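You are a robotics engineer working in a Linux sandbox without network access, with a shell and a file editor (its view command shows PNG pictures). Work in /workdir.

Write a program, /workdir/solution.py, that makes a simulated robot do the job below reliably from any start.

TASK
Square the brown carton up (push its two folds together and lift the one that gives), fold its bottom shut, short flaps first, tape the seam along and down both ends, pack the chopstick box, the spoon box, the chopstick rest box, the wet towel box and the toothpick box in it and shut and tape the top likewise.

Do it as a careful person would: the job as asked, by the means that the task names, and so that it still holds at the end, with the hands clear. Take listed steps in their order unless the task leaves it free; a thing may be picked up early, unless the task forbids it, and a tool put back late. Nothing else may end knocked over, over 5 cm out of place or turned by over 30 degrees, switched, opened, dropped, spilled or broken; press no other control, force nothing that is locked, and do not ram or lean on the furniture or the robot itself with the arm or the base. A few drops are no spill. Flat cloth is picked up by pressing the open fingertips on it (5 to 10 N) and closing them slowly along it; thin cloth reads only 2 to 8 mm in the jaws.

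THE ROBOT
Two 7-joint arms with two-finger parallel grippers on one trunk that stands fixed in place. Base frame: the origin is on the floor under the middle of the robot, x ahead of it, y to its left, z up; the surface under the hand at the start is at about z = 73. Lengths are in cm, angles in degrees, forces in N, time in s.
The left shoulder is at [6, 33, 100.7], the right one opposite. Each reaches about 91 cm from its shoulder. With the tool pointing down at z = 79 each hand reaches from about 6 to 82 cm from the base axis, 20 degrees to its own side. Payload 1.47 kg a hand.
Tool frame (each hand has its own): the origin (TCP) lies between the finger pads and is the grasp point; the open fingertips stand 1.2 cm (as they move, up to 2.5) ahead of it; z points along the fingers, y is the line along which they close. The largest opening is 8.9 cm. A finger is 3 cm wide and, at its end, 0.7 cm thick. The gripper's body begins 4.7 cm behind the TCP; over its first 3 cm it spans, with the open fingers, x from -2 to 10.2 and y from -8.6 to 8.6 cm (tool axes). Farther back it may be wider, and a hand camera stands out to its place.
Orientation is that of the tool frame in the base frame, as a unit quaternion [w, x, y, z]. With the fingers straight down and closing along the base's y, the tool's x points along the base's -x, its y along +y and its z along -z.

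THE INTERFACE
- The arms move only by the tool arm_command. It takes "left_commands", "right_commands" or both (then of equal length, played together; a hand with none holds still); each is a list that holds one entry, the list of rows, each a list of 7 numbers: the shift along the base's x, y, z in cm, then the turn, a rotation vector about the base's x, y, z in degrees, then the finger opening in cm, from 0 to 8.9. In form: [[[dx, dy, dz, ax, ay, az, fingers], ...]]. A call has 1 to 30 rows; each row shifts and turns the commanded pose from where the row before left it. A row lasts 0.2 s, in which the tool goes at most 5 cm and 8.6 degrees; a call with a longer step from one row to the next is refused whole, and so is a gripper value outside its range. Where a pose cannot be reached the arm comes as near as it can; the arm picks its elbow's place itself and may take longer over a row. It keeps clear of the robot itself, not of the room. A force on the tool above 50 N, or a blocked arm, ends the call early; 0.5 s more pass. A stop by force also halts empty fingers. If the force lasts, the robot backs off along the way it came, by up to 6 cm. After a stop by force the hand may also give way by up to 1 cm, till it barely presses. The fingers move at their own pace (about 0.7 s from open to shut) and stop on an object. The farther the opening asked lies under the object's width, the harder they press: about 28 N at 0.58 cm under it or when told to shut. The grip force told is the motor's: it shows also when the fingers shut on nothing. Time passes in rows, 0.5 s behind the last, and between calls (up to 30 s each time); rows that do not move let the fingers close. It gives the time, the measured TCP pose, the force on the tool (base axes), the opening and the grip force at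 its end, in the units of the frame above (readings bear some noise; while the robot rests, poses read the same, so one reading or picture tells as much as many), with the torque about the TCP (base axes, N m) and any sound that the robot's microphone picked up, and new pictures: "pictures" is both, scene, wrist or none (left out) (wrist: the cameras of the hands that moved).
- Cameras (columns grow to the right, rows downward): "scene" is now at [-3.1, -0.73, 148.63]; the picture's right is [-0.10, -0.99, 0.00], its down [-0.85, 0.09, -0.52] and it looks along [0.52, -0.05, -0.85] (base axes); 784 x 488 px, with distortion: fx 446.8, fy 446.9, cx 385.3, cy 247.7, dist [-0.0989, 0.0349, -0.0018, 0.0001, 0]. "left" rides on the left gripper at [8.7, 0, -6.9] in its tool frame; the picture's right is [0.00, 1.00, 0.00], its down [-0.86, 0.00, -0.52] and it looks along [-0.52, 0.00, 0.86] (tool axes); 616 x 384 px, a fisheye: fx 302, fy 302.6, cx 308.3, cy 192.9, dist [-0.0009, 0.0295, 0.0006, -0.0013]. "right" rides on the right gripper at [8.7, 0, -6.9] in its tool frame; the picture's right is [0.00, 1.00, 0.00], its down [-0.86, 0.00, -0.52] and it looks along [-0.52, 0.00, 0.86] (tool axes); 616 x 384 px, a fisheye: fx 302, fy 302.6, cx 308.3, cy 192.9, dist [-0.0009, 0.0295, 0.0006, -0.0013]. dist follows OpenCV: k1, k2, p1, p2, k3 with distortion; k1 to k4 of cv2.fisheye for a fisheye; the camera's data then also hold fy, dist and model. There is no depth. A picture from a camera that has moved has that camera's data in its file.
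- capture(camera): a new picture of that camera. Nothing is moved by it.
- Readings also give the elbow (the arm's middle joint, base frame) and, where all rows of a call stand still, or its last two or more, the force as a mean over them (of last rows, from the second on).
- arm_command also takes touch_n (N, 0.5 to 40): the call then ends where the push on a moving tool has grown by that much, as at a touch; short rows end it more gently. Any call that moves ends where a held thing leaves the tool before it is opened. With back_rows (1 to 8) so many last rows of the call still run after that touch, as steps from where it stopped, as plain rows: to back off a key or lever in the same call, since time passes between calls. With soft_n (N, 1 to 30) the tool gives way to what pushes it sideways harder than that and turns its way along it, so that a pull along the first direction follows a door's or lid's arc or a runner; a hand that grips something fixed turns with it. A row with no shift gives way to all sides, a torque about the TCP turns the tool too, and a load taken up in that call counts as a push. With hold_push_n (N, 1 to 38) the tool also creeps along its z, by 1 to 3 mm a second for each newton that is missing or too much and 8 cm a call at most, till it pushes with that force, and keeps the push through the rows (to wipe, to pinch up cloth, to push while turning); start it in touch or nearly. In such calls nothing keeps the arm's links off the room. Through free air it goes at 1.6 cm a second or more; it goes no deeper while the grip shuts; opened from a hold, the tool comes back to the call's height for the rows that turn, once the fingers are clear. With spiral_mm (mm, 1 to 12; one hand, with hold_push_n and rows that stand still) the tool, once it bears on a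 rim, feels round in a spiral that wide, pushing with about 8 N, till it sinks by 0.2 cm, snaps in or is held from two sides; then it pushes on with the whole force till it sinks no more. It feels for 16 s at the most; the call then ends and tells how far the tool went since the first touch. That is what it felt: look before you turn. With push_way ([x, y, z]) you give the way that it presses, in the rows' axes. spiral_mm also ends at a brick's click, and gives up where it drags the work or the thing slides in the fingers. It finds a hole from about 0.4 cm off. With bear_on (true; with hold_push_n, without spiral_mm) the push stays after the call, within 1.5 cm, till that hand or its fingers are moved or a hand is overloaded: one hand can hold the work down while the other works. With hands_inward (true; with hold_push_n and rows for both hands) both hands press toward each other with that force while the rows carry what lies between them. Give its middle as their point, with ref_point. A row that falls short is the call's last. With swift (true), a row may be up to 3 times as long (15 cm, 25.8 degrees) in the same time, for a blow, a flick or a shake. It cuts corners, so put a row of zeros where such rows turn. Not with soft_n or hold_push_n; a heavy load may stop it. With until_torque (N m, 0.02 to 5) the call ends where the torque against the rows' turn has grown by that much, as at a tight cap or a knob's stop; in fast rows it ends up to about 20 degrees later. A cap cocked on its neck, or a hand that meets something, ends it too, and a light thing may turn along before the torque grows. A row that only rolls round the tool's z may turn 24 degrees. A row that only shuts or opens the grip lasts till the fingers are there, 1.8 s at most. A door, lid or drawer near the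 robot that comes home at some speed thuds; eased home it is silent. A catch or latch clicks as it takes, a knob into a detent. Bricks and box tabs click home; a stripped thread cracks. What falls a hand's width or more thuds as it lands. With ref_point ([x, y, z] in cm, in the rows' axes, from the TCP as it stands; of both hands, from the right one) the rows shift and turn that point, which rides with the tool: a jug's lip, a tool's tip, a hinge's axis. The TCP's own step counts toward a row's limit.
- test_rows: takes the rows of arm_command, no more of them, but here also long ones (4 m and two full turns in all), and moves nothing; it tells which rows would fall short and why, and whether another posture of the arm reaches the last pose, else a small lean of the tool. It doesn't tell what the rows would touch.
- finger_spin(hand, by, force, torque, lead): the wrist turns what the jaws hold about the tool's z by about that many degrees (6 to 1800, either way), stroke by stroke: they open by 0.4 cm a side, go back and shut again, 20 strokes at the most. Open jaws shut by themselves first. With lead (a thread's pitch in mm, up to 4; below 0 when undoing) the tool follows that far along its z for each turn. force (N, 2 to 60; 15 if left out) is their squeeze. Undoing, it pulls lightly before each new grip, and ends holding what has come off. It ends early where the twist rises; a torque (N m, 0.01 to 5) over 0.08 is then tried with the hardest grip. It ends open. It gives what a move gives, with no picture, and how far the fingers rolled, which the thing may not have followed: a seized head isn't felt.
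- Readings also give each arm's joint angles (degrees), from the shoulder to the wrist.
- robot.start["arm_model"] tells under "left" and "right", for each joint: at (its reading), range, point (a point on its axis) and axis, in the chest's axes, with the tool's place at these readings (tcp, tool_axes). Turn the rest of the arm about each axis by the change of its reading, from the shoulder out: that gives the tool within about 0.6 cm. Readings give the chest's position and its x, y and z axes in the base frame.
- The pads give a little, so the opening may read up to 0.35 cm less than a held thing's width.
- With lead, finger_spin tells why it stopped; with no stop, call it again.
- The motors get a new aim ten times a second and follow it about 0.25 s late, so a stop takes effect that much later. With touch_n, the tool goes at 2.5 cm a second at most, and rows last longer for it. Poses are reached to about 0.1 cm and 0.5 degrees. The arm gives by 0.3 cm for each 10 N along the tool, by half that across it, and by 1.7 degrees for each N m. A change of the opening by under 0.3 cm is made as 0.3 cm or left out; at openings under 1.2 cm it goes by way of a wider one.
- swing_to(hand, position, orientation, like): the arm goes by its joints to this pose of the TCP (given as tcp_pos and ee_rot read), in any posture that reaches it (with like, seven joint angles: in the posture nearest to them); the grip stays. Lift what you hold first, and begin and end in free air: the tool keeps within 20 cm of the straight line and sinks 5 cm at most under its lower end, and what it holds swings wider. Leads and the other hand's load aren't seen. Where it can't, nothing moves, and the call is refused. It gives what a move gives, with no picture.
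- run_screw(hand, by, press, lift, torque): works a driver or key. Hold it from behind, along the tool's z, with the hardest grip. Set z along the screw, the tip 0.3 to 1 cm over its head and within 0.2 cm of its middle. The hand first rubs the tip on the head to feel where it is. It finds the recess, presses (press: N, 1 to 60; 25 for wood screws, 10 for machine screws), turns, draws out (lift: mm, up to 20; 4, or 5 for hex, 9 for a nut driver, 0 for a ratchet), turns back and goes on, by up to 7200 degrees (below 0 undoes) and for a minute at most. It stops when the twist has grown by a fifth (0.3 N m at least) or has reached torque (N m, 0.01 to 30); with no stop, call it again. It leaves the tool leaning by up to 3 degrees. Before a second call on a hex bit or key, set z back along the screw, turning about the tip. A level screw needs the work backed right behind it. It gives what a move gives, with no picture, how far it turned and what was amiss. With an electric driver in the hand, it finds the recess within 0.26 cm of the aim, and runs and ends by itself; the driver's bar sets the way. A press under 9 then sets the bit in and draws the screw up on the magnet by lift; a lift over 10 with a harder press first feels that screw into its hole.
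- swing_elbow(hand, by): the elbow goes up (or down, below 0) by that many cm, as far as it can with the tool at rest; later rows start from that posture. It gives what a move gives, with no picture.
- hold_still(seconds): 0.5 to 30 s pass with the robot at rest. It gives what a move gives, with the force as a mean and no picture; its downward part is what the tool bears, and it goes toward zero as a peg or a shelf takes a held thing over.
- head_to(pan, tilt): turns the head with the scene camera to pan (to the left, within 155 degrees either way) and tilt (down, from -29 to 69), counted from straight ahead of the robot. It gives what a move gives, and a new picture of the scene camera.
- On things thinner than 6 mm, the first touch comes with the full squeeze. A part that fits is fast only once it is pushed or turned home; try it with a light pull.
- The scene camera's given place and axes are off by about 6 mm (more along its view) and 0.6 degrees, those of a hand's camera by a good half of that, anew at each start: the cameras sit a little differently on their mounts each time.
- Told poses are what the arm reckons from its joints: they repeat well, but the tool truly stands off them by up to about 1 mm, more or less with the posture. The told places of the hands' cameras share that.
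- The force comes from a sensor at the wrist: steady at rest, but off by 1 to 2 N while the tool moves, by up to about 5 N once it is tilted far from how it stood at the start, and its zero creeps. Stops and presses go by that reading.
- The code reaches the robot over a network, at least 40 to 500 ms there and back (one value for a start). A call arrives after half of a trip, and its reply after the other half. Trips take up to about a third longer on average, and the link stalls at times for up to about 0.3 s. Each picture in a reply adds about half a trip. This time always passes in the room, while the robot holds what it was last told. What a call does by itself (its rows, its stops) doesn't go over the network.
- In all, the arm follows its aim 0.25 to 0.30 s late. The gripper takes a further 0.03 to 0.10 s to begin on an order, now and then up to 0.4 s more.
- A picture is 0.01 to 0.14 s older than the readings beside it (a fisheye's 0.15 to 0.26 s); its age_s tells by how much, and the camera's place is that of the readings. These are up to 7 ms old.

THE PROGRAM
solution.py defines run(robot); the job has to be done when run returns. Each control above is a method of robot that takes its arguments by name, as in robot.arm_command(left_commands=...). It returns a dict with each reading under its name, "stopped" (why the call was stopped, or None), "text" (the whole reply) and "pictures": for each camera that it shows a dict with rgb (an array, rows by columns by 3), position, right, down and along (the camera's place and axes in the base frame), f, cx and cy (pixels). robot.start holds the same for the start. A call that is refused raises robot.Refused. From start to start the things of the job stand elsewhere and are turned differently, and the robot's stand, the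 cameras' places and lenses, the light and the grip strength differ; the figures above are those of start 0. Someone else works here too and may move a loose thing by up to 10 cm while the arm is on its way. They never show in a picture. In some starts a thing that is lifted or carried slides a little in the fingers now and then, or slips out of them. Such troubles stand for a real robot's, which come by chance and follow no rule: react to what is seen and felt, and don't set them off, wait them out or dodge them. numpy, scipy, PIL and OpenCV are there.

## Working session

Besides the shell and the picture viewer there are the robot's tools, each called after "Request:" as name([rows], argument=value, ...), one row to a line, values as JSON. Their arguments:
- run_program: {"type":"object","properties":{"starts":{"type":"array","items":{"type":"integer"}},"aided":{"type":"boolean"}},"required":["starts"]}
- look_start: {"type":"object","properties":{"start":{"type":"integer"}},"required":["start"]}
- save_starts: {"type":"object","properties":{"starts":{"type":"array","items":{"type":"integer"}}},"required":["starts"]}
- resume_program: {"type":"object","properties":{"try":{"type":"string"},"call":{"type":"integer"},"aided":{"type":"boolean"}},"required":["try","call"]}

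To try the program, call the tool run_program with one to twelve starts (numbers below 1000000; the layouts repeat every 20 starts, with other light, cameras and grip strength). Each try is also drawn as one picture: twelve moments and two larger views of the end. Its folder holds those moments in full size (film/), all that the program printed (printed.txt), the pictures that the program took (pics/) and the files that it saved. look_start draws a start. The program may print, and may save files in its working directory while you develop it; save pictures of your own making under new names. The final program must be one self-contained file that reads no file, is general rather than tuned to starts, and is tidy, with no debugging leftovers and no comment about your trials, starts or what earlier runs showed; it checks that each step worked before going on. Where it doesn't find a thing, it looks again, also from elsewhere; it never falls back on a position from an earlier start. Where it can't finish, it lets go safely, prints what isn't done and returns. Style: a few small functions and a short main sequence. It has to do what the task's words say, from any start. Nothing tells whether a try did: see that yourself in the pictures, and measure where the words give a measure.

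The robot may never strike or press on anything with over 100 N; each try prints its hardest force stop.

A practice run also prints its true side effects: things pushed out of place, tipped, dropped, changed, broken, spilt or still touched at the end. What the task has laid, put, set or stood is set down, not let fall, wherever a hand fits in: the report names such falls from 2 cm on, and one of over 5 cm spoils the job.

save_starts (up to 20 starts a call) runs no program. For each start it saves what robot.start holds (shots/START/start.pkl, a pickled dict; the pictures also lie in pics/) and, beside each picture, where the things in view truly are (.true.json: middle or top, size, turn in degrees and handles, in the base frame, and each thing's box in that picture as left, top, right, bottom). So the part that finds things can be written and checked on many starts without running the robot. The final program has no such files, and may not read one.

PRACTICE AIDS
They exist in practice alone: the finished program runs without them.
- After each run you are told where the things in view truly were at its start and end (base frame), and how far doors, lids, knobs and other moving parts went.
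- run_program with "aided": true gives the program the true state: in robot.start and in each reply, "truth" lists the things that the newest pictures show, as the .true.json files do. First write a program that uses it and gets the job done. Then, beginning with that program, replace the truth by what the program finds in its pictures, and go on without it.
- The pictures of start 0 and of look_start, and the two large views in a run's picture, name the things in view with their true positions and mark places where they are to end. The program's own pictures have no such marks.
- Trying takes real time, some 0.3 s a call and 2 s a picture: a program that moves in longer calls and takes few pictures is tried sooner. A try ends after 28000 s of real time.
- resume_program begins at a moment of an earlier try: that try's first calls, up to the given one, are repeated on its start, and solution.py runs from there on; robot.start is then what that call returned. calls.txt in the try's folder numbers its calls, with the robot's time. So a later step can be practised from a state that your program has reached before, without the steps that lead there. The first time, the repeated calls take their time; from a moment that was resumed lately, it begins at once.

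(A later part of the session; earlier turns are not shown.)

```bash
cd /workdir; cat dev/square.py dev/flip.py dev/fold.py dev/tape.py dev/pack.py dev/m.py
```

```text
def square(body, flat):
    """Open the flat carton into a tube that lies on a long wall; return about where that is."""
    across, along = rot(Z, flat.yaw)[:, :2].T

    def finger(hand, point, lean=0):
        return tips(point + Z * .7 * sin(lean), frame(-Z * cos(lean) - SIDE[hand] * along * sin(lean), across), 0)

    def lift(angle, loaded=1):
        load, lean = loaded * np.interp(angle, [12, 22, 40], [give, .7 * give, .25]), np.interp(angle, [15, 35], [0, 20])
        depth = np.interp(angle, [15, 45], [0, 1])
        point = right + along * (17 * (1 - cos(angle)) + load + (depth + 1) * sin(lean)) + Z * (17 * sin(angle) - .6 - depth)
        return finger('left', left - along * load), finger('right', point, lean)

    def carry(angle, press=0):
        load, slide = np.interp(angle, [15, 40, 80, 90], [.5, .7, .3, 0]), np.interp(angle, [45, 70], [0, 6])
        fold = left - along * (24.7 + .8 * sin(angle) + 17 * cos(angle) + slide - load) + Z * (17 * sin(angle) - .8 - press)
        fold += along * (.62 if angle < 70 else 1.3 * cos(angle) / sin(angle))
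        return (finger('left', left - along * slide, np.interp(angle, [50, 80], [0, 25])),
                tips(fold, frame(along * sin(20) - Z * cos(20), across), 5, y=2.5))

    def both(pairs, **options):
        body.move(dict(zip(HANDS, zip(*pairs))), turn=4, **options)
        dbg(body, 'both')

    folds = {h: flat.place - across * 2.8 + along * SIDE[h] * 20.8 for h in HANDS}
    for h in HANDS:
        body.prepare(h, [finger(h, folds[h] + Z * 10), finger(h, folds[h]), finger(h, flat.place + along * SIDE[h] * 8 + Z * 12, 20)])
    body.move({h: [finger(h, folds[h] + Z * 10), finger(h, folds[h] + Z * 5)] for h in HANDS})
    body.move({h: [finger(h, folds[h] + along * SIDE[h] * out + Z * up) for out, up in ((0, 2.4), (2.4, 2.4), (1.7, 1.8))] for h in HANDS}, step=1.5)
    for h in HANDS:
        require(body.nudge(h, -Z * 2.6, step=.3, touch_n=3) and body.aim[h][0][2] - reach(0) < BOARD + .5, 'no room beside the fold')
        body.nudge(h, Z * .2)
    require(body.nudge('right', along * 3.5, step=.25, touch_n=5), 'no carton between the fingers')
    left, right = [body.pose(h)[0] - Z * reach(0) for h in HANDS]
    dbg(body, 'gap', (left - right) @ along)
    require(abs((left - right) @ along - 43) < .8, 'the fingers are not on the folds')
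    give = 0
    for _ in range(4):
        squeeze = (body.force('left') - body.force('right')) @ along / 2
        if squeeze < 27:
            give += (30 - squeeze) / 22
            both([lift(2)], step=.4)
    both([lift(a) for a in (*np.arange(2.7, 9, .7), 10, 12, 14, 17, 20, 24)], step=.9)
    dbg(body, 'angles')
    both([lift(a) for a in range(28, 45, 4)], step=.9)
    dbg(body, 'angles')
    both([lift(a) for a in range(48, 65, 4)], step=.9)
    dbg(body, 'angles')
    both([lift(a, 0) for a in range(55, 10, -10)], step=2)
    fork = shifted(carry(15)[1], -along * 2)
    body.go('right', shifted(body.aim['right'], Z * 8 - along * .5), shifted(fork, Z * 8), fork, step=3)
    dbg(body, 'angles')
    both([carry(a) for a in range(15, 85, 5)], step=1)
    body.go('right', carry(82, .8)[1], step=.3)
    body.go('left', shifted(body.aim['left'], along * 6 + Z * 14), shifted(body.aim['left'], along * 18 + Z * 22), step=3)
    body.go('right', *[carry(a, np.interp(a, [90, 120], [.8, .5]))[1] for a in (*range(85, 135, 5), 133, 135, 137, 138)], step=1)
    dbg(body, 'angles')
    body.go('right', *[carry(a)[1] for a in range(130, 65, -10)], step=2)
    body.nudge('right', Z * 6 - along * 3)
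    body.retire(*HANDS)
    dbg(body, 'angles')
    return Pose(flat.place + along * 4, flat.yaw)


def flip(body, shape, start, goal):
    """Press the end walls between both hands and roll the carton a quarter turn away from the robot."""
    depth, _, height = size(shape) / 2
    bias = np.interp(max(start.place[0], goal.place[0]), [52, 62], [0, 25])

    def grip(hand, share, out=0, up=0):
        heading = rot(Z, start.yaw + share * (goal.yaw - start.yaw))
        roll, along = heading @ rot(Y, 90 * share), heading[:, 1] * SIDE[hand]
        middle = start.place + share * (goal.place - start.place) + Z * (height * cos(90 * share) + depth * sin(90 * share) + up)
        slant = roll @ rot(Y, -45 - bias) @ -Z
        return tips(middle + along * (12.4 + out) - roll[:, 0] * 1.2, frame(slant * sin(30) - along * cos(30), -slant), 3, x=1.5)

    def arc(hand, out):
        return [grip(hand, share, out, 1.5) for share in np.linspace(0, 1, 7)]

    for h in HANDS:
        body.prepare(h, [grip(h, 0, 10, 18), grip(h, 0, 3), *arc(h, 0)[::2], grip(h, 1, 8, 14)])
    body.move({h: [grip(h, 0, 10, 18), grip(h, 0, 4, 6), grip(h, 0, 2.5)] for h in HANDS})
    out, rest = 0, body.force('left') - body.force('right')
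    for _ in range(5):
        body.move({h: [grip(h, 0, out)] for h in HANDS}, step=.5)
        squeeze = (body.force('left') - body.force('right') - rest) @ rot(Z, start.yaw)[:, 1] / 2
        dbg(body, 'squeeze', out, squeeze)
        if squeeze > 11:
            break
        out -= (14 - squeeze) / 35
    require(squeeze > 11, 'no carton between the hands')
    body.move({h: arc(h, out) for h in HANDS}, step=2, turn=6, holding=True)
    body.move({h: [grip(h, 1, out, -1.5)] for h in HANDS}, step=.25, touch_n=3)
    dbg(body, 'down', body.pose('left')[0][2] - grip('left', 1)[0][2])
    body.move({h: [shifted(body.aim[h], rot(Z, goal.yaw)[:, 1] * SIDE[h] * 3)] for h in HANDS}, step=.7)
    body.move({h: [grip(h, 1, 5, 4), grip(h, 1, 10, 16)] for h in HANDS})
    body.retire(*HANDS)


def on_rim(shape, pose):
    """Function that gives the point so far along, across and above the middle of the rim that the flaps fold over."""
    return lambda along, across, up: pose.place + rot(Z, pose.yaw) @ vec(across, along, size(shape)[2] - .2 + up)


def leaning(hand, pose, angle, camera):
    return frame(rot(Z, pose.yaw) @ (-Z * cos(angle) - SIDE[hand] * Y * sin(angle)), rot(Z, pose.yaw) @ camera)


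def fold(body, shape, pose):
    """Fold the short flaps in and crease the long ones over them, so that the carton takes that shape once they are pressed."""
    rim = on_rim(shape, pose)

    def short(hand, angle, off=0, up=0, lean=15):
        off += .2 + 1.5 * abs(cos(angle + lean))
        spot = rim(SIDE[hand] * (12.2 - 5 * sin(angle) + off * cos(angle)), -3.5, 5 * cos(angle) - .4 + up + off * sin(angle))
        return tips(spot, leaning(hand, pose, lean, SIDE[hand] * Y), 0)

    def both_short(along, up):
        return tips(rim(along, 3.6, up), leaning('left', pose, 0, X), 8.9)

    def edge(side, along, angle, up=0):
        spot = rim(along, side * (8.9 - 8.5 * sin(angle)), 8.5 * cos(angle) + .2 * sin(angle) + .4 + up)
        return tips(spot, leaning('right', pose, 35, X), 0)

    def crease(side, along):
        body.go('right', edge(side, along, 0, 4), edge(side, along, 0, .8))
        require(body.go('right', edge(side, along, 0, -1.2), step=.3, touch_n=3), 'no flap under the finger')
        body.press('right', -Z, 16)
        level = body.aim['right'][0][2] - edge(side, along, 0)[0][2]
        dbg(body, 'level', level)
        body.go('right', *[edge(side, along, a, level) for a in (5, 10, 16, 22, 28, 35, 42, 50, 58)], step=.6)
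        dbg(body, 'angles')
        if side < 0:
            body.go('left', both_short(0, 13), both_short(15, 15))
        body.go('right', *[edge(side, along, a) for a in (68, 78, 89)], step=1)
        body.go('right', *[edge(side, along, a, .5) for a in (70, 55, 40)], edge(side, along, 30, 5), step=2)
        dbg(body, 'angles')

    body.prepare('left', [short('left', 0, 4, 12), short('left', 0), short('left', 104), both_short(4, 12), both_short(0, 0)])
    body.prepare('right', [short('right', 0, 4, 12), short('right', 0), short('right', 104), edge(-1, -10.5, 0), edge(1, 0, 0)])
    body.move({h: [short(h, 0, 4, 12), short(h, 0, 2.5, 6), short(h, 0, 2)] for h in HANDS})
    body.move({h: [short(h, a) for a in range(0, 105, 13)] for h in HANDS}, step=1)
    dbg(body, 'angles')
    body.go('right', short('right', 102, lean=35))
    body.go('left', short('left', 60, 1), short('left', 60, 1, 12), both_short(4, 13), both_short(2.5, 7))
    body.go('left', both_short(2.5, 0), both_short(0, 0), both_short(0, -1), step=1)
    dbg(body, 'angles')
    body.go('right', short('right', 90, 2, lean=35), shifted(short('right', 90, 12, lean=35), rim(-8, 0, 0) - rim(0, 0, 0)), edge(-1, -12, 0, 6))
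    dbg(body, 'angles')
    crease(-1, -10.5)
    crease(1, 0)
    body.retire(*HANDS)


def pin(body, shape, pose):
    """Press both long flaps shut with the left hand."""
    def fork(up):
        return tips(on_rim(shape, pose)(6, 0, up + .6), leaning('left', pose, 25, Y), 8)

    body.prepare('left', [fork(14), fork(0)])
    body.go('left', fork(14), fork(7))
    body.go('left', fork(.5), step=1)
    gone = body.press('left', -Z, 22)
    dbg(body, 'pinned', gone)
    dbg(body, 'angles')
    require(gone > .5, 'the long flaps do not lie flat')


def gun_grip(gun, up, opening):
    return gun.place + Z * (2.9 + up), frame(-Z, rot(Z, gun.yaw)[:, 0]), opening


def take_gun(body, board):
    """Pick the gun up by its handle; return where it lay."""
    gun = find(body, GUN, Pose(board.place - Y * 30, 0), 25)
    body.prepare('right', [viewpoint(GUN, gun, rot(Z, gun.yaw)[:, 0]), gun_grip(gun, 0, 6)])
    gun = survey(body, 'right', GUN, gun, rot(Z, gun.yaw)[:, 0])
    body.go('right', gun_grip(gun, 10, 6), gun_grip(gun, 5, 6))
    require(not body.go('right', gun_grip(gun, 0, 6), step=.6, touch_n=5), 'something is in the way of the handle')
    body.go('right', *[gun_grip(gun, 0, 0)] * 3)
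    dbg(body, 'grip')
    require(1.7 < body.state['right_width'] < 2.7, 'the handle is not in the jaws')
    body.go('right', gun_grip(gun, 3, 0), step=1, holding=True)
    return gun


def put_gun(body, gun):
    body.go('right', gun_grip(gun, 22, 0), gun_grip(gun, 3, 0), holding=True)
    body.go('right', gun_grip(gun, -1, 0), step=.3, touch_n=3)
    dbg(body, 'gun down', body.aim['right'][0][2] - gun_grip(gun, 0, 0)[0][2])
    body.go('right', *[(*body.aim['right'][:2], 6)] * 3)
    body.retire('right')


def tape(body, shape, pose):
    """Roll one strip up the right end, along the seam and down the left end, the left hand holding the carton."""
    rim, along = on_rim(shape, pose), rot(Z, pose.yaw)[:, 1]

    def roller(place, up, tilt=0):
        down, behind = -Z * cos(tilt) - along * sin(tilt), Z * sin(tilt) - along * cos(tilt)
        return rim(place, 0, up) - down * 18.25 + behind * 3.35, frame(np.cross(behind, down), down), 0

    def roll(*way, **options):
        body.go('right', *way, holding=True, **options)
        dbg(body, 'roll', body.pose('right')[0] + body.pose('right')[1] @ vec(18.25, 3.35, 0) - rim(0, 0, 0), body.heard)

    def finger(place, out, up, lean=0):
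        return tips(rim(place, out, up), rot(Z, pose.yaw) @ frame(X * sin(lean) - Z * cos(lean), X), 0)

    turning = [(body.aim['right'][0] + Z * 20, *body.aim['right'][1:]), (vec(44, -32, 111), frame(vec(1, -1.4, -1), Y), 0),
               (vec(46, -30, rim(0, 0, 23)[2]), rot(Z, -25) @ frame(X, -Z), 0), roller(-19, 3)]
    over = [finger(42, 5, 25, 30), finger(22, 8, 29, 40), finger(0, 4, 24, 20), finger(-3, 0, 3)]
    roll(*turning, roller(-16, -6), roller(-14.8, -6))
    rest, body.heard = body.force('right'), ''
    wall = -14.8 + body.press('right', along, 7, 6, 4, rest)
    roll(roller(wall, 0), roller(-13.1, 1.3, 5), roller(-12.2, 2.1, 12), roller(-11.2, 2, 15), step=1, turn=4)
    level = 2 - body.press('right', -Z, 8, 20, 2, rest)
    for place, tilt in ((-7, 15), (-2, 15), (4, 30), (10, 45)):
        roll(roller(place, level, tilt), step=1, turn=4)
        level -= body.press('right', -Z, 8, 25 - tilt / 3, 1, rest)
        if place == -2:
            body.go('left', shifted(body.aim['left'], Z * 3), shifted(body.aim['left'], Z * 12 + along * 12), over[0])
    body.go('left', *over[1:], finger(-3, 0, 1.2))
    body.press('left', -Z, 18, most=2.5)
    roll(roller(12.4, level, 45), roller(13.6, 1.2, 45), roller(14.3, 0, 45), roller(14.2, -.5, 45), step=.7)
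    wall = 14.2 - body.press('right', -along, 7, 10, 3, rest)
    roll(roller(wall, -6, 45), roller(15.5, -6, 45), step=1)
    body.go('left', *over[::-1])
    roll(roller(15.5, 4, 45), roller(0, 5, 10), *turning[:0:-1])
    body.retire('left')


def seal(body, shape, pose, board):
    pin(body, shape, pose)
    body.prepare('right', [viewpoint(shape, pose, X)])
    pose = survey(body, 'right', shape, pose)
    body.retire('right')
    gun = take_gun(body, board)
    tape(body, shape, pose)
    put_gun(body, gun)
    return pose


def pack(body, box, slot, pose, board):
    """Set a box down lengthwise in the open carton, then push it to a long wall if its slot says so."""
    along, side, floor = slot
    _, width, height = size(box)
    hold = height - 1.6

    def inside(across, up, opening, lean=0):
        axes = rot(Z, pose.yaw) @ frame(X * across * lean - Z * 15, Y if along <= 0 else -Y)
        return tips(pose.place + rot(Z, pose.yaw) @ vec(across, along, floor + up), axes, opening)

    def grip(up, opening, turn, lean):
        camera = rot(Z, spot.yaw + turn)[:, 0]
        outward = camera * np.sign(camera[0])
        return tips(spot.place + Z * (hold + up), frame(outward * sin(lean) - Z * cos(lean), camera), opening)

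    def way(turn, lean):
        return [viewpoint(box, spot, rot(Z, spot.yaw + turn)[:, 0]), grip(0, width, turn, lean), grip(20, width, turn, lean),
                inside(0, 22, width), inside(0, 0, width)]

    spot = find(body, box, board, 48, np.arange(-90, 90, 6))
    hand = 'left' if spot.place[1] > pose.place[1] else 'right'
    turn, lean = min(((t, a) for t in (0, 180) for a in (0, 15)), key=lambda o: body.plan(hand, way(*o))[0] + o[1])
    body.prepare(hand, way(turn, lean))
    spot = survey(body, hand, box, spot, rot(Z, spot.yaw + turn)[:, 0])
    body.go(hand, grip(9, width + 1.8, turn, lean), grip(3, width + 1.8, turn, lean))
    require(not body.go(hand, grip(0, width + 1.8, turn, lean), step=.6, touch_n=4), f'something is in the way of the {box.name}')
    body.go(hand, *[(*grip(0, width, turn, lean)[:2], 0)] * 3)
    dbg(body, 'grip')
    require(abs(body.state[hand + '_width'] - width) < .6, f'the {box.name} is not in the jaws')
    carry = [grip(2, width, turn, lean), grip(22, width, turn, lean), inside(side, hold + 23 - floor, width), inside(side, hold + 20 - floor, width)]
    body.go(hand, *[(*w[:2], 0) for w in carry], holding=True)
    dbg(body, 'carried')
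    body.go(hand, (*inside(side, hold - 1, width)[:2], 0), step=.5, touch_n=3, holding=True)
    gap = body.aim[hand][0][2] - inside(side, hold, width)[0][2]
    dbg(body, 'set down', gap)
    require(gap < 2, f'the {box.name} does not go in')
    body.go(hand, *[(*body.aim[hand][:2], width + .8)] * 3, inside(side, height + 1.5, width + .8), step=1)
    if side:
        behind, wall = side * (-.6 - width / 2), side * (7.7 - width)
        body.go(hand, *[inside(behind, height + 1.5, 0, 1)] * 3, inside(behind, 1.4, 0, 1), inside(wall, 1.4, 0, 1), inside(0, 4, 0), step=.7)
        dbg(body, 'pushed')
    body.go(hand, inside(0, 23 - floor, body.aim[hand][2]))
    body.retire(hand)


SLOTS = [(0, 1, .8), (3.5, -1, .8), (-5.5, 0, .8), (-4.8, 0, 3.8), (6, 0, .8)]


def run(robot):
    body = Body(robot)
    dbg(body, 'init')
    body.retire(*HANDS)
    board = find(body, MAT, Pose(vec(50, 0, BOARD), 0), 25)
    spot = Pose(np.clip(vec(53, 0, BOARD), board.place - [7, 3, 0], board.place + [5, 5, 0]), 0)
    pose = square(body, measure(body, FLAT, board))
    flip(body, TUBE, measure(body, TUBE, pose), spot)
    pose = measure(body, STANDING, spot)
    fold(body, HALF_SHUT, pose)
    pose = seal(body, HALF_SHUT, pose, board)
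    flip(body, HALF_SHUT, measure(body, HALF_SHUT, pose), spot)
    flip(body, LYING, measure(body, LYING, spot), spot)
    for box, slot in zip(BOXES, SLOTS):
        pack(body, box, slot, measure(body, HALF_SHUT, spot), board)
    pose = measure(body, HALF_SHUT, spot)
    fold(body, SHUT, pose)
    pose = seal(body, SHUT, pose, board)
    measure(body, SHUT, pose)
```

```bash
cd /workdir; cat runs/025_start0/printed.txt; ls runs/025_start0 runs/025_start0/film
```

```text
    0 init l[ 39.7  32.7 106.3]F[0 0 0]w8.9 r[ 38.8  -4.9 108.5]F[0 0 0]w8.9
    2 find board [43.4  0. ] 0 q 0.71 err None
    2 find carton [42.8  3. ] 0 q 0.61 err [-0.8  1.2  0. ]
    2 swing right 7.1 [ 35. -45.  -9. 120. -13.  91.  26.]
   12 survey carton [43.5  1.1] -1.0 q 0.49 err [-0.1 -0.7 -1. ]
   15 swing left 9.3 [ 20. -38.  -3. 112.  -2. 106.  16.]
   20 swing right 8.6 [ 20. -38.  -3. 112.  -2. 106.  18.]
   36 gap 42.92 l[41.1 23.8 76.4]F[0 1 0]w0.0 r[ 40.3 -19.1  76.4]F[0 0 0]w0.0
   37 both l[41.1 23.6 76.5]F[ 1 23  4]w0.0 r[ 40.3 -19.1  76.4]F[  0 -26   7]w0.0
   38 both l[41.1 23.6 76.5]F[ 1 27  4]w0.0 r[ 40.3 -19.1  76.4]F[ -1 -30   8]w0.0
   42 both l[41.1 23.7 76.6]F[-1 19  6]w0.0 r[ 40.3 -17.7  82.7]F[ -3 -21   7]w0.0
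   42 angles W 24.4 - 155.6 B 0.0 -0.0 0.1 0.0 T 0.0 - 0.0 - [43.7, 11.2, 74.0] -91.0 0
   46 both l[41.1 24.  76.8]F[-2 12  9]w0.0 r[ 40.5 -14.8  87. ]F[ -2 -11   7]w0.0
   46 angles W 44.0 - 136.0 B 0.0 -0.0 0.1 0.0 T 0.0 -0.0 0.0 - [43.8, 11.2, 74.0] -90.0 0
   49 both l[41.2 24.8 77. ]F[-5 30 17]w0.0 r[ 40.7 -10.5  90.3]F[ -1 -22   4]w0.0
   49 angles W 62.1 - 117.9 B 0.0 -0.0 0.1 0.0 T 0.0 -0.0 0.0 - [43.9, 11.2, 74.0] -90.0 0
   52 both l[41.1 23.8 76.4]F[0 1 0]w0.0 r[ 40.4 -18.6  80.2]F[ 0 -2  1]w0.0
   55 angles W 15.1 - 164.9 B 0.0 -0.0 0.1 0.0 T 0.0 - - 0.0 [43.8, 11.1, 74.0] -90.0 0
   62 both l[41.  18.9 76.5]F[ 0  1 -1]w0.0 r[40.6 -8.6 93. ]F[ 0 -3  0]w5.1
   69 STOP stopped in row 6 (right hand): the held thing left the tool; the commanded pose is now the
   74 angles W - 135.0 45.0 B - -0.0 0.1 0.0 T - -0.0 0.0 0.0 [43.9, 5.3, 74.0] -91.0 0
   82 angles W 74.9 74.9 105.1 B 0.0 -0.0 - 0.0 T 0.0 - - 0.0 [43.8, 5.3, 74.0] -91.0 0
   82 find carton [44.2  1.5] -1.0 q 0.41 err [ 0.4 -3.8  0. ]
   82 swing right 5.3 [ 17. -44.  -0. 120.  -5.  89.  16.]
   88 survey carton [43.7  0.3] -0.5 q 0.35 err [-0.1 -5.   0.5]
   AIDED
   90 survey carton [43.7  1.9] -0.5 q 0.32 err [-0.1 -3.4  0.5]
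   AIDED
   94 swing left 19.8 [ 52. -73. -31. 150.  16.  44. -99.]
   98 swing right 23.6 [ 63. -80. -36. 150.  -5.  41. -82.]
  108 squeeze 0 0.15 l[42.9 20.7 82.7]F[ 0 -1  0]w3.0 r[ 42.3 -10.   82.7]F[ 1 -1  0]w3.0
  109 squeeze -0.4 6.0 l[43.  20.6 82.7]F[-1  4  1]w3.0 r[42.4 -9.9 82.7]F[ 1 -7  2]w3.0
  110 squeeze -0.62 9.85 l[43.  20.6 82.7]F[-2  8  2]w3.0 r[42.4 -9.8 82.7]F[ -1 -11   2]w3.0
  111 squeeze -0.74 11.4 l[43.1 20.6 82.6]F[-1 10  2]w3.0 r[42.5 -9.8 82.7]F[  0 -12   2]w3.0
  118 down 0.04 l[48.6 15.3 88.6]F[0 1 0]w3.0 r[ 48.6 -15.2  88.8]F[ 1 -1  2]w3.0
  124 find carton [49.  0.] -5 q 0.37 err [ 0.4  0.  -5. ]
  124 swing right 7.2 [ 20. -44.  -2. 120.  -6.  90.  18.]
  130 survey carton [48.5 -0.4] -0.5 q 0.26 err [-0.1 -0.4 -0.5]
  134 swing left 10.3 [ -7. -40.   5. 115.  19. 105.  92.]
  137 swing right 13.9 [  9. -40.  -2. 115.  14. 102. 101.]
  147 angles W 87.8 87.8 92.2 B 97.2 96.5 -1.5 -1.4 T 0.0 -0.0 - - [39.8, -0.1, 87.4] -90.0 90
  156 angles W 87.7 87.7 92.3 B 96.3 97.3 -1.5 -1.4 T - -0.0 - 2.4 [39.7, -0.2, 87.4] -90.0 90
  161 angles W 87.7 87.7 92.3 B 95.7 95.5 -1.4 -1.4 T 0.0 - - 2.2 [39.7, -0.2, 87.4] -90.0 90
  169 level -1.25 l[52.1 -0.6 92.9]F[0 0 3]w8.9 r[ 39.7 -12.2 103.2]F[ 0  0 15]w0.0
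  173 angles W 88.0 88.0 92.0 B 94.6 94.6 61.8 -1.4 T - -0.0 - -0.6 [39.4, -0.2, 87.4] -90.0 90
  180 angles W 87.7 87.7 92.3 B 88.7 83.9 40.1 -1.4 T 0.0 -0.0 - - [39.5, -0.2, 87.4] -90.0 90
  190 level -1.47 l[ 52.2  14.5 108.8]F[0 0 0]w8.9 r[ 57.5  -1.8 103.2]F[ 0  0 14]w0.0
  195 angles W 89.7 89.7 90.3 B 88.2 88.4 32.2 65.0 T - - -0.7 6.6 [40.4, -0.8, 87.4] -90.0 90
  200 angles W 89.4 89.4 90.6 B 86.3 87.2 32.2 41.8 T 0.0 - - 1.9 [39.9, -0.8, 87.4] -90.0 90
  204 swing left 6.2 [ -2. -41.  -0. 118.  25. 103.  93.]
  219 pinned 1.93 l[48.9  6.1 94.4]F[-2  0 20]w8.2
  219 angles W 89.9 - 90.1 B 90.0 90.0 90.3 90.3 T 0.0 - -0.2 2.9 [40.2, -0.8, 87.4] -90.0 90
  219 swing right 5.4 [ 10. -44.   3. 120.  -1.  89.  12.]
  226 survey carton [49.  -0.2] -0.5 q 0.35 err [ 0.1  0.6 -0.5]
  230 find tape gun [ 39.8 -30. ] 0 q 0.68 err None
  230 swing right 5.8 [  6. -45.   5. 120.   1.  89.  10.]
  234 survey tape gun [ 39. -30.] 0.5 q 0.44 err None
  242 grip l[48.9  6.1 94.4]F[ 0 -1 19]w8.2 r[ 39.  -30.1  76.7]F[-1 -1  4]w2.2
      moved red tape gun [43.9, -28.4, 76.7] [51.5, -20.4, 99.3] -1.0 126
  253 roll [ -0.2 -15.   -6. ]  l[48.9  6.1 94.3]F[ 0 -1 19]w8.2 r[ 48.8 -18.6 104.7]F[ 1 -2 -3]w2.2
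      moved red tape gun [51.5, -20.4, 99.3] [51.6, -13.3, 108.1] -21.0 124
  263 roll [ -0.2 -11.4   1.9]  l[48.9  6.2 94.3]F[-1  0 19]w8.3 r[ 48.8 -10.2 112.9]F[ 1 -2 -3]w2.2
Traceback (most recent call last):
  File "solution.py", line 696, in run
    pose = seal(body, HALF_SHUT, pose, board)
  File "solution.py", line 633, in seal
    tape(body, shape, pose)
    ~~~~^^^^^^^^^^^^^^^^^^^
  File "solution.py", line 611, in tape
    level = 2 - body.press('right', -Z, 8, 20, 2, rest)
                ~~~~~~~~~~^^^^^^^^^^^^^^^^^^^^^^^^^^^^^
  File "solution.py", line 217, in press
    raise Trouble(f'the {hand} hand feels nothing to press on')
<run_path>.Trouble: the right hand feels nothing to press on
runs/025_start0:
calls.txt
film
film.png
look001.pkl
look002.pkl
look003.pkl
look004.pkl
look005.pkl
look006.pkl
look007.pkl
look008.pkl
look009.pkl
look010.pkl
look011.pkl
pics
printed.txt
solution.py

runs/025_start0/film:
00_0s.png
01_20s.png
02_42s.png
03_55s.png
04_74s.png
05_88s.png
06_116s.png
07_143s.png
08_161s.png
09_195s.png
10_230s.png
11_275s.png
```

```bash
cd /workdir; cat runs/025_start1/printed.txt; ls runs/025_start1 runs/025_start1/pics; cat dev/mont.py dev/show.py
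```

```text
    0 init l[ 28.6  66.1 106.4]F[0 0 0]w8.9 r[ 47.6 -13.1 103.8]F[0 0 0]w8.9
    4 find board [66.2  1.8] 0 q 0.69 err None
    4 find carton [66.2  3.6] 0 q 0.62 err [0.7 1.9 0. ]
    4 swing right 10.0 [ 23. -44.  -3. 120.  -8.  90.  19.]
   16 survey carton [65.6  2.2] -1.5 q 0.48 err [ 0.1  0.5 -1.5]
   21 swing left 9.0 [  5. -38.   4. 112.   3. 106.   8.]
   26 swing right 8.0 [  7. -38.   4. 112.   2. 106.  12.]
   43 gap 42.89 l[63.4 25.  76.4]F[0 1 0]w0.0 r[ 62.2 -17.8  76.4]F[ 0 -1  0]w0.0
   45 both l[63.4 25.  76.4]F[-1 13  2]w0.0 r[ 62.4 -17.8  76.4]F[ -3 -14   3]w0.0
   46 both l[63.5 25.  76.4]F[-1 20  2]w0.0 r[ 62.4 -17.7  76.4]F[ -3 -23   4]w0.0
   48 both l[63.5 25.  76.5]F[-2 25  3]w0.0 r[ 62.4 -17.7  76.4]F[ -4 -26   5]w0.0
   48 both l[63.5 25.  76.5]F[-1 27  3]w0.0 r[ 62.5 -17.7  76.4]F[ -4 -28   6]w0.0
   53 both l[63.5 25.2 76.5]F[ 0 18  2]w0.0 r[ 62.6 -16.4  82.8]F[ -2 -18   5]w0.0
   53 angles W 24.8 - 155.2 B 0.0 -0.0 0.0 0.0 T 0.0 - 0.0 - [66.2, 12.5, 74.0] -91.0 0
   56 both l[63.5 25.4 76.7]F[-1  6  4]w0.0 r[ 62.5 -13.5  87. ]F[-2 -7  3]w0.0
   56 angles W 43.5 - 136.6 B 0.0 -0.0 0.0 0.0 T 0.0 - 0.0 0.0 [66.1, 12.5, 74.0] -91.0 0
   59 both l[63.6 26.3 77. ]F[-4 16 10]w0.0 r[62.7 -9.2 90.2]F[  0 -12   0]w0.0
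   59 angles W 61.8 61.8 118.2 B 0.0 -0.0 0.0 0.0 T 0.0 - - 0.0 [66.2, 12.4, 74.0] -91.0 0
   64 both l[63.4 25.2 76.4]F[0 0 0]w0.0 r[ 62.1 -17.4  80.1]F[0 0 0]w0.0
   66 angles W 15.4 - 164.6 B 0.0 -0.0 0.1 0.0 T 0.0 - - 0.0 [66.0, 12.4, 74.0] -92.0 0
   74 both l[63.2 20.3 76.5]F[0 2 0]w0.0 r[62.4 -7.4 92.9]F[-1 -2  0]w5.0
   84 angles W - 135.0 45.0 B - -0.0 0.1 0.0 T - -0.0 0.0 0.0 [66.1, 6.4, 74.0] -91.0 0
   94 angles W - - - B - - - 0.0 T - - - - [66.0, 6.3, 74.0] -91.0 0
   94 find carton [66.9  2.6] -1.5 q 0.43 err [ 0.9 -3.7 -0.5]
   94 swing right 10.1 [ 23. -44.  -3. 120.  -8.  90.  19.]
  102 survey carton [66.   0.7] -1.5 q 0.38 err [ 0.  -5.6 -0.5]
   AIDED
  105 survey carton [66.   2.2] -1.5 q 0.37 err [ 0.  -4.1 -0.5]
   AIDED
  110 swing left 46.7 [  63.  -84.  -39.  158.   -6.   25. -106.]
  114 swing right 45.4 [  62.  -83.  -39.  158.   -7.   23. -104.]
  123 STOP stopped in row 14 (right hand): the force on the tool passed its limit at 65 N (the readin
Traceback (most recent call last):
  File "solution.py", line 693, in run
    flip(body, TUBE, measure(body, TUBE, pose), spot)
    ~~~~^^^^^^^^^^^^^^^^^^^^^^^^^^^^^^^^^^^^^^^^^^^^^
  File "solution.py", line 476, in flip
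    body.move({h: [grip(h, 0, 10, 18), grip(h, 0, 4, 6), grip(h, 0, 2.5)] for h in HANDS})
    ~~~~~~~~~^^^^^^^^^^^^^^^^^^^^^^^^^^^^^^^^^^^^^^^^^^^^^^^^^^^^^^^^^^^^^^^^^^^^^^^^^^^^^
  File "solution.py", line 190, in move
    raise Trouble(stopped)
<run_path>.Trouble: stopped in row 14 (right hand): the force on the tool passed its limit at 65 N (the readings are from after the stop); the commanded pose is now the measured one
runs/025_start1:
calls.txt
film
film.png
look001.pkl
look002.pkl
look003.pkl
look004.pkl
look005.pkl
look006.pkl
pics
printed.txt
solution.py

runs/025_start1/pics:
000_left.json
000_left.png
000_right.json
000_right.png
000_scene.json
000_scene.png
002_scene.json
002_scene.png
003_scene.json
003_scene.png
009_right.json
009_right.png
030_scene.json
030_scene.png
032_scene.json
032_scene.png
034_scene.json
034_scene.png
038_scene.json
038_scene.png
045_scene.json
045_scene.png
050_scene.json
050_scene.png
051_scene.json
051_scene.png
056_right.json
056_right.png
059_right.json
059_right.png
import sys
from PIL import Image, ImageDraw
def mont(out, files, cols=2, scale=1.0):
    ims=[Image.open(f).convert('RGB') for f in files]
    ims=[im.resize((int(im.width*scale),int(im.height*scale)),Image.LANCZOS) for im in ims]
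    w=max(i.width for i in ims); h=max(i.height for i in ims)
    W=Image.new('RGB',(w*cols,h*((len(ims)+cols-1)//cols)))
    for j,im in enumerate(ims):
        ImageDraw.Draw(im).text((3,3),files[j].split('/')[-1],fill=(255,255,0))
        W.paste(im,((j%cols)*w,(j//cols)*h))
    W.save(out)
if __name__=='__main__':
    mont(sys.argv[1], sys.argv[4:], int(sys.argv[2]), float(sys.argv[3]))
exec(open('/workdir/dev/vt.py').read().split("if __name__")[0])
from PIL import Image
def view(pic,th,poses,size=240):
    pts=pixels(pic,poses[0].place+np.concatenate(th.parts)@rot(Z,poses[0].yaw).T); c=(pts.max(0)+pts.min(0))/2; r=np.ptp(pts,axis=0).max()*.75; k=size/2/r
    M=np.float32([[k,0,size/2-k*c[0]],[0,k,size/2-k*c[1]]])
    sh=(tint(pic,th.colour)+1-tint(pic,'teal'))/2
    out=[cv2.warpAffine(pic['rgb'],M,(size,size),flags=cv2.INTER_CUBIC),cv2.cvtColor(cv2.warpAffine(np.uint8(sh*255),M,(size,size)),cv2.COLOR_GRAY2RGB)]
    for p,col in zip(poses,((0,255,0),(255,0,255))):
        for part in th.parts:
            P=p.place+part@rot(Z,p.yaw).T; P=np.concatenate([P[:,None]*t+P[None]*(1-t) for t in np.linspace(0,1,9)]).reshape(-1,3)
            h=cv2.convexHull(pixels(pic,P)@M[:,:2].T+M[:,2]); cv2.polylines(out[1],[np.int32(h*16)],True,col,1,cv2.LINE_AA,4)
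    return np.vstack(out)
def sheet(ims,cols=6):
    ims=ims+[ims[0]*0]*(-len(ims)%cols); Image.fromarray(np.vstack([np.hstack(ims[i:i+cols]) for i in range(0,len(ims),cols)])).save('/workdir/v/a.png')
if __name__=='__main__':
    ims=[]
    for s,cam,th in ((1,'left',BOXES[2]),(1,'left',BOXES[3]),(1,'left',BOXES[4]),(1,'scene',BOXES[3]),(4,'scene',BOXES[4]),(4,'left',BOXES[4]),(0,'right',GUN),(6,'right',GUN),(0,'scene',GUN),(0,'left',FLAT),(6,'right',FLAT),(4,'scene',FLAT)):
        pic=pickle.load(open(f'/workdir/shots/{s}/start.pkl','rb'))['pictures'][cam]; t=true_pose(truth_of(s),th)
        ims.append(view(pic,th,[t,refine([pic],th,t)[0]]))
    sheet(ims)
```

```bash
cd /workdir; for r in 008 009 010 011 012 013 014 015 016; do echo == $r; grep -n -i -E "W |wall" runs/${r}_start0/printed.txt | tail -14 | cut -c1-200; done
```

```text
== 008
18:left off t 38.5 wall 83 l [41.43 37.8  97.08] F[-0.3, -0.3, 0.1] T[0.05, -0.05, 0.02] w0.0 r [ 41.77 -10.63  94.1 ] F[-0.3, -1.9, 2.2] T[0.31, -0.01, 0.03] w5.13
19:       walls 2.0 None 178.0  bottom LRFB 0.0 -0.0 0.0 0.0  top LRFB 0.0 None 0.0 0.0  at [44.3, 9.6, 80.5] -90.0 33
20:105 t 41.8 wall 91 r [41.03 -2.95 91.96] F[0.0, -6.6, 6.3] T[0.95, -0.02, 0.06] w5.52
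21:       walls 2.0 None 178.0  bottom LRFB 0.6 -0.0 -0.3 0.0  top LRFB 0.0 None 0.0 0.0  at [44.0, 18.1, 79.7] -91.0 29
22:125 t 44.4 wall 98 r [41.18  1.92 89.92] F[-0.3, -8.9, 9.7] T[2.0, 0.11, 0.16] w5.63
23:       walls 2.0 None 178.0  bottom LRFB 0.6 -0.0 -0.3 0.0  top LRFB 0.0 None 0.0 0.0  at [44.3, 23.7, 79.0] -91.0 25
24:135 t 46.1 wall 103 r [41.33  3.8  88.05] F[-0.2, -10.2, 10.3] T[2.26, 0.19, 0.16] w5.87
25:       walls 2.0 None 178.0  bottom LRFB 0.6 -0.0 -0.3 0.0  top LRFB 0.0 None 0.0 0.0  at [44.4, 26.3, 78.3] -91.0 22
26:137 t 47.3 wall 107 r [41.33  4.16 87.61] F[-0.4, -9.9, 10.9] T[2.42, 0.19, 0.23] w5.92
27:       walls 2.0 None 178.0  bottom LRFB 0.6 -0.0 -0.3 0.0  top LRFB 0.0 None 0.0 0.0  at [44.4, 26.8, 78.2] -91.0 21
28:139 t 48.5 wall 111 r [41.32  4.6  87.24] F[0.2, -8.0, 9.8] T[2.51, 0.19, 0.14] w5.92
29:       walls 2.0 None 178.0  bottom LRFB 0.6 -0.0 -0.3 0.0  top LRFB 0.0 None 0.0 0.0  at [44.4, 27.4, 78.1] -91.0 20
30:STOP stopped in row 12 (right hand): the held thing left the tool; the commanded pose is now the measured one
31:       walls 2.0 None 178.0  bottom LRFB 0.4 -0.0 -0.1 0.4  top LRFB 0.2 None 0.0 0.4  at [43.6, 12.6, 74.0] -91.0 0
== 009
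20:    W 61.6 None 118.4 B 0.0 -0.0 0.1 0.0 T 0.0 None 0.2 0.0 [43.9, 12.1, 74.0] -90.0 0
21:    W 14.5 None 165.5 B 0.0 -0.0 0.1 0.0 T 0.0 None 0.2 0.0 [43.7, 11.6, 74.0] -90.0 0
22:    W 14.5 None 165.5 B 0.0 -0.0 0.1 0.0 T 0.0 None 0.2 0.0 [43.7, 11.6, 74.0] -90.0 0
24:    W 46.9 None 133.1 B 0.0 -0.0 0.1 0.0 T 0.0 None 0.2 0.0 [43.7, 11.7, 74.0] -90.0 0
26:    W 79.4 79.4 100.6 B 0.0 -0.0 0.1 0.0 T 0.0 None 0.2 0.0 [43.6, 5.4, 74.2] -90.0 1
29:    W 82.0 82.0 98.0 B 0.0 -0.0 0.1 0.0 T 0.0 None 0.1 0.0 [43.6, 5.4, 74.0] -90.0 0
30:STOP stopped in row 9 (right hand): the held thing left the tool; the commanded pose is now the measured one
32:    W 106.7 106.7 73.3 B 0.0 -0.0 0.1 0.0 T 0.0 -0.0 0.1 0.0 [43.6, 5.4, 74.0] -90.0 0
34:    W 106.7 124.8 55.2 B 0.0 -0.0 0.1 0.0 T 0.0 -0.0 0.1 0.0 [43.6, 5.4, 74.0] -90.0 0
36:    W 106.7 135.0 45.0 B 0.0 -0.0 0.1 0.0 T 0.0 -0.0 0.1 0.0 [43.6, 5.4, 74.0] -90.0 0
38:    W 106.7 135.0 45.0 B 0.0 -0.0 0.1 0.0 T 0.0 -0.0 0.1 0.0 [43.8, 5.8, 74.0] -90.0 0
40:    W 106.7 135.0 45.0 B 0.0 -0.0 0.1 0.0 T 0.0 -0.0 0.1 0.0 [43.8, 5.9, 74.0] -90.0 0
41:STOP stopped in row 3 (right hand): the held thing left the tool; the commanded pose is now the measured one
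42:    W 94.1 94.1 85.9 B 0.0 -0.0 0.2 0.0 T 0.0 -0.0 0.1 0.0 [43.8, 5.9, 74.0] -90.0 0
== 010
7:    W 90.1 90.1 89.9 B 0.0 -0.0 0.2 0.0 T 0.0 -0.0 - - [35.4, 5.0, 88.9] -90.0 91
9:    W 89.4 89.4 - B 0.0 -0.0 0.2 0.0 T 0.0 -0.0 - - [35.4, 5.0, 87.4] -90.0 90
14:      brown carton right wall {'centre': [44.2, -7.2, 87.4], 'axis': [0.0, 0.0, 1.0], 'pivot': [35.6, -7.0, 87.4], 'now': 89.4}
15:      brown carton left wall {'centre': [44.1, 17.2, 87.4], 'axis': [0.0, 0.0, 1.0], 'pivot': [52.6, 16.9, 87.4], 'now': 89.4}
== 011
4:    W 85.5 85.5 94.5 B 6.7 46.9 0.7 -1.6 T 0.0 0.5 - - [41.4, 2.9, 87.4] -97.0 90
6:    W 89.9 89.9 90.1 B 35.4 67.0 0.7 -1.5 T 0.0 - -6.4 - [42.0, 1.5, 87.4] -97.0 90
7:  STOP stopped in row 2 (right hand): the force on the tool passed its limit at 51 N (the readings are from after the stop); the commanded pose is now the me
21:<run_path>.Trouble: stopped in row 2 (right hand): the force on the tool passed its limit at 51 N (the readings are from after the stop); the commanded pose is now the measured one
== 012
4:    W 89.4 89.4 90.6 B 27.6 27.7 0.2 0.0 T 0.0 -0.0 - - [35.5, 5.0, 87.5] -90.0 90
6:    W 89.4 89.4 90.6 B 83.6 82.6 0.2 0.0 T 0.0 -0.0 - - [35.6, 5.1, 87.4] -90.0 90
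8:    W 89.4 89.4 90.6 B 113.9 112.7 0.2 0.0 T 0.0 -0.0 - - [35.5, 5.1, 87.4] -90.0 90
10:    W 89.4 89.4 90.6 B 121.9 121.5 0.2 0.0 T 0.0 -0.0 - - [35.5, 5.1, 87.4] -90.0 90
12:    W 89.4 89.4 90.6 B 129.7 129.4 0.2 0.0 T 0.0 -0.0 - - [35.5, 5.1, 87.4] -90.0 90
14:    W 89.4 89.4 90.6 B 134.4 134.5 0.2 0.0 T 0.0 -0.0 - - [35.5, 5.1, 87.4] -90.0 90
15:    W 89.3 89.3 90.7 B 75.0 74.9 0.2 0.0 T 0.0 -0.0 - - [35.4, 5.1, 87.4] -90.0 90
17:    W 89.9 89.9 90.1 B 75.4 75.4 10.0 9.9 T - - -4.8 0.4 [35.7, 4.8, 87.5] -82.0 90
18:  STOP stopped in row 3 (right hand): the force on the tool passed its limit at 61 N (the readings are from after the stop); the commanded pose is now the me
32:<run_path>.Trouble: stopped in row 3 (right hand): the force on the tool passed its limit at 61 N (the readings are from after the stop); the commanded pose is now the measured one
== 013
4:    W 89.2 89.2 90.8 B 80.8 79.2 0.2 0.0 T 0.0 -0.0 - - [35.3, 5.1, 87.4] -90.0 90
7:    W 89.1 89.1 90.9 B 138.5 134.7 0.2 0.0 T 0.0 -0.0 - - [35.3, 5.1, 87.4] -90.0 90
8:    W 89.1 89.1 90.9 B 84.2 81.8 0.2 0.0 T 0.0 -0.0 - - [35.3, 5.1, 87.4] -90.0 90
9:    W 89.1 89.1 90.9 B 84.2 81.8 0.2 0.0 T 0.0 - - 0.1 [35.3, 5.1, 87.4] -90.0 90
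11:    W 89.1 89.1 90.9 B 96.1 96.1 0.2 0.0 T - - 1.4 0.2 [35.3, 5.1, 87.4] -90.0 90
13:    W 87.7 87.7 92.3 B 96.5 96.6 6.7 0.0 T - - 0.7 5.2 [36.4, 5.0, 87.4] -88.0 90
15:    W 87.7 87.7 92.3 B 96.5 96.2 11.5 4.1 T - - -0.2 10.6 [37.9, 4.4, 87.4] -85.0 90
17:    W 87.7 87.7 92.3 B 96.4 96.2 26.1 12.6 T - - -7.0 17.6 [39.2, 4.5, 87.4] -85.0 91
20:    W 87.7 87.7 92.3 B 87.9 86.0 10.2 0.5 T - -0.0 -1.1 - [40.4, 3.8, 87.4] -81.0 90
22:    W 87.7 87.7 92.3 B 87.9 86.0 10.2 0.5 T - -0.0 -1.1 - [40.4, 3.8, 87.4] -81.0 90
24:    W 87.7 87.7 92.3 B 87.9 86.0 10.2 0.5 T 0.1 - -1.1 - [40.4, 3.8, 87.4] -81.0 90
26:    W 88.1 88.1 91.9 B 86.4 81.4 10.5 0.5 T 0.1 - 1.1 - [39.7, 3.7, 87.4] -61.0 90
28:    W 88.1 88.1 91.9 B 104.2 81.4 10.5 0.5 T 0.1 - 1.1 - [39.7, 3.7, 87.4] -61.0 90
30:    W 88.0 - 92.0 B 123.0 81.4 10.5 0.5 T 0.1 - 1.1 5.4 [39.7, 3.7, 87.4] -61.0 90
== 014
2:    W 89.3 89.3 90.7 B 96.5 96.3 0.2 0.0 T 0.0 - - 0.1 [35.4, 5.1, 87.4] -90.0 90
7:    W 89.3 89.3 90.7 B 96.0 95.9 8.0 0.0 T 0.0 - - 0.3 [35.4, 5.1, 87.4] -90.0 90
9:    W 89.2 89.2 90.8 B 96.0 95.9 15.8 0.0 T 0.0 - - 0.5 [35.4, 5.1, 87.4] -90.0 90
11:    W 89.2 89.2 90.8 B 96.0 95.8 27.9 0.0 T 0.0 - - 0.4 [35.4, 5.1, 87.4] -90.0 90
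13:    W 89.5 89.5 90.5 B 96.0 95.8 61.2 0.0 T 0.0 - - -1.3 [35.2, 5.1, 87.4] -90.0 90
14:    W 89.5 89.5 90.5 B 88.3 87.9 62.0 0.0 T - -0.0 3.1 - [35.0, 5.1, 87.4] -90.0 90
16:    W 89.5 89.5 90.5 B 89.6 89.6 87.4 0.0 T - -0.0 1.7 - [35.2, 5.1, 87.4] -90.0 90
17:    W 89.5 89.5 90.5 B 87.3 86.3 43.8 0.0 T 0.0 -0.0 - - [35.3, 5.1, 87.4] -90.0 90
== 015
18:right joints allow a turn about the tool's z of: [0.0, -350.0]
44:right joints allow a turn about the tool's z of: [0.0, -350.0]
== 016
2:    W 89.3 89.3 90.7 B 96.2 96.3 0.2 0.0 T 0.0 - - -0.0 [35.4, 5.1, 87.4] -90.0 90
7:    W 89.2 89.2 90.8 B 95.8 95.8 16.9 0.0 T 0.0 - - 0.4 [35.4, 5.1, 87.4] -90.0 90
9:    W 89.5 89.5 90.5 B 95.8 95.8 62.4 0.0 T 0.0 - - -1.1 [35.2, 5.1, 87.4] -90.0 90
10:    W 89.5 89.5 90.5 B 88.4 88.0 63.8 0.0 T - -0.0 2.9 - [35.1, 5.1, 87.4] -90.0 90
12:    W 89.4 89.4 90.6 B 89.6 89.5 87.1 0.0 T - -0.0 0.8 - [35.4, 5.1, 87.4] -90.0 90
13:    W 89.5 89.5 90.5 B 87.2 86.3 43.8 0.0 T 0.0 -0.0 - - [35.3, 5.1, 87.4] -90.0 90
18:    W 89.5 89.5 90.5 B 87.2 86.3 43.5 12.6 T - -0.0 - -0.3 [35.2, 5.1, 87.4] -90.0 90
20:    W 89.9 89.9 90.1 B 88.2 88.3 43.4 64.3 T - - -0.4 4.6 [36.0, 5.0, 87.4] -90.0 90
22:    W 89.9 89.9 90.1 B 89.4 89.4 43.4 84.6 T - - 2.3 1.8 [35.6, 5.0, 87.4] -90.0 90
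23:    W 89.8 89.8 90.2 B 86.9 86.8 43.4 42.6 T 0.0 - - 1.5 [35.5, 5.0, 87.4] -90.0 90
24:    W 89.8 89.8 90.2 B 86.9 86.8 43.4 42.6 T 0.0 - 2.2 - [35.5, 5.0, 87.4] -90.0 90
26:    W 89.8 89.8 90.2 B 89.1 89.1 78.6 78.8 T 0.0 - 1.8 - [35.6, 5.0, 87.4] -90.0 90
28:    W 89.8 - 90.2 B 90.0 90.0 90.3 90.3 T 0.0 - -0.4 3.8 [35.9, 5.1, 87.4] -90.0 90
```

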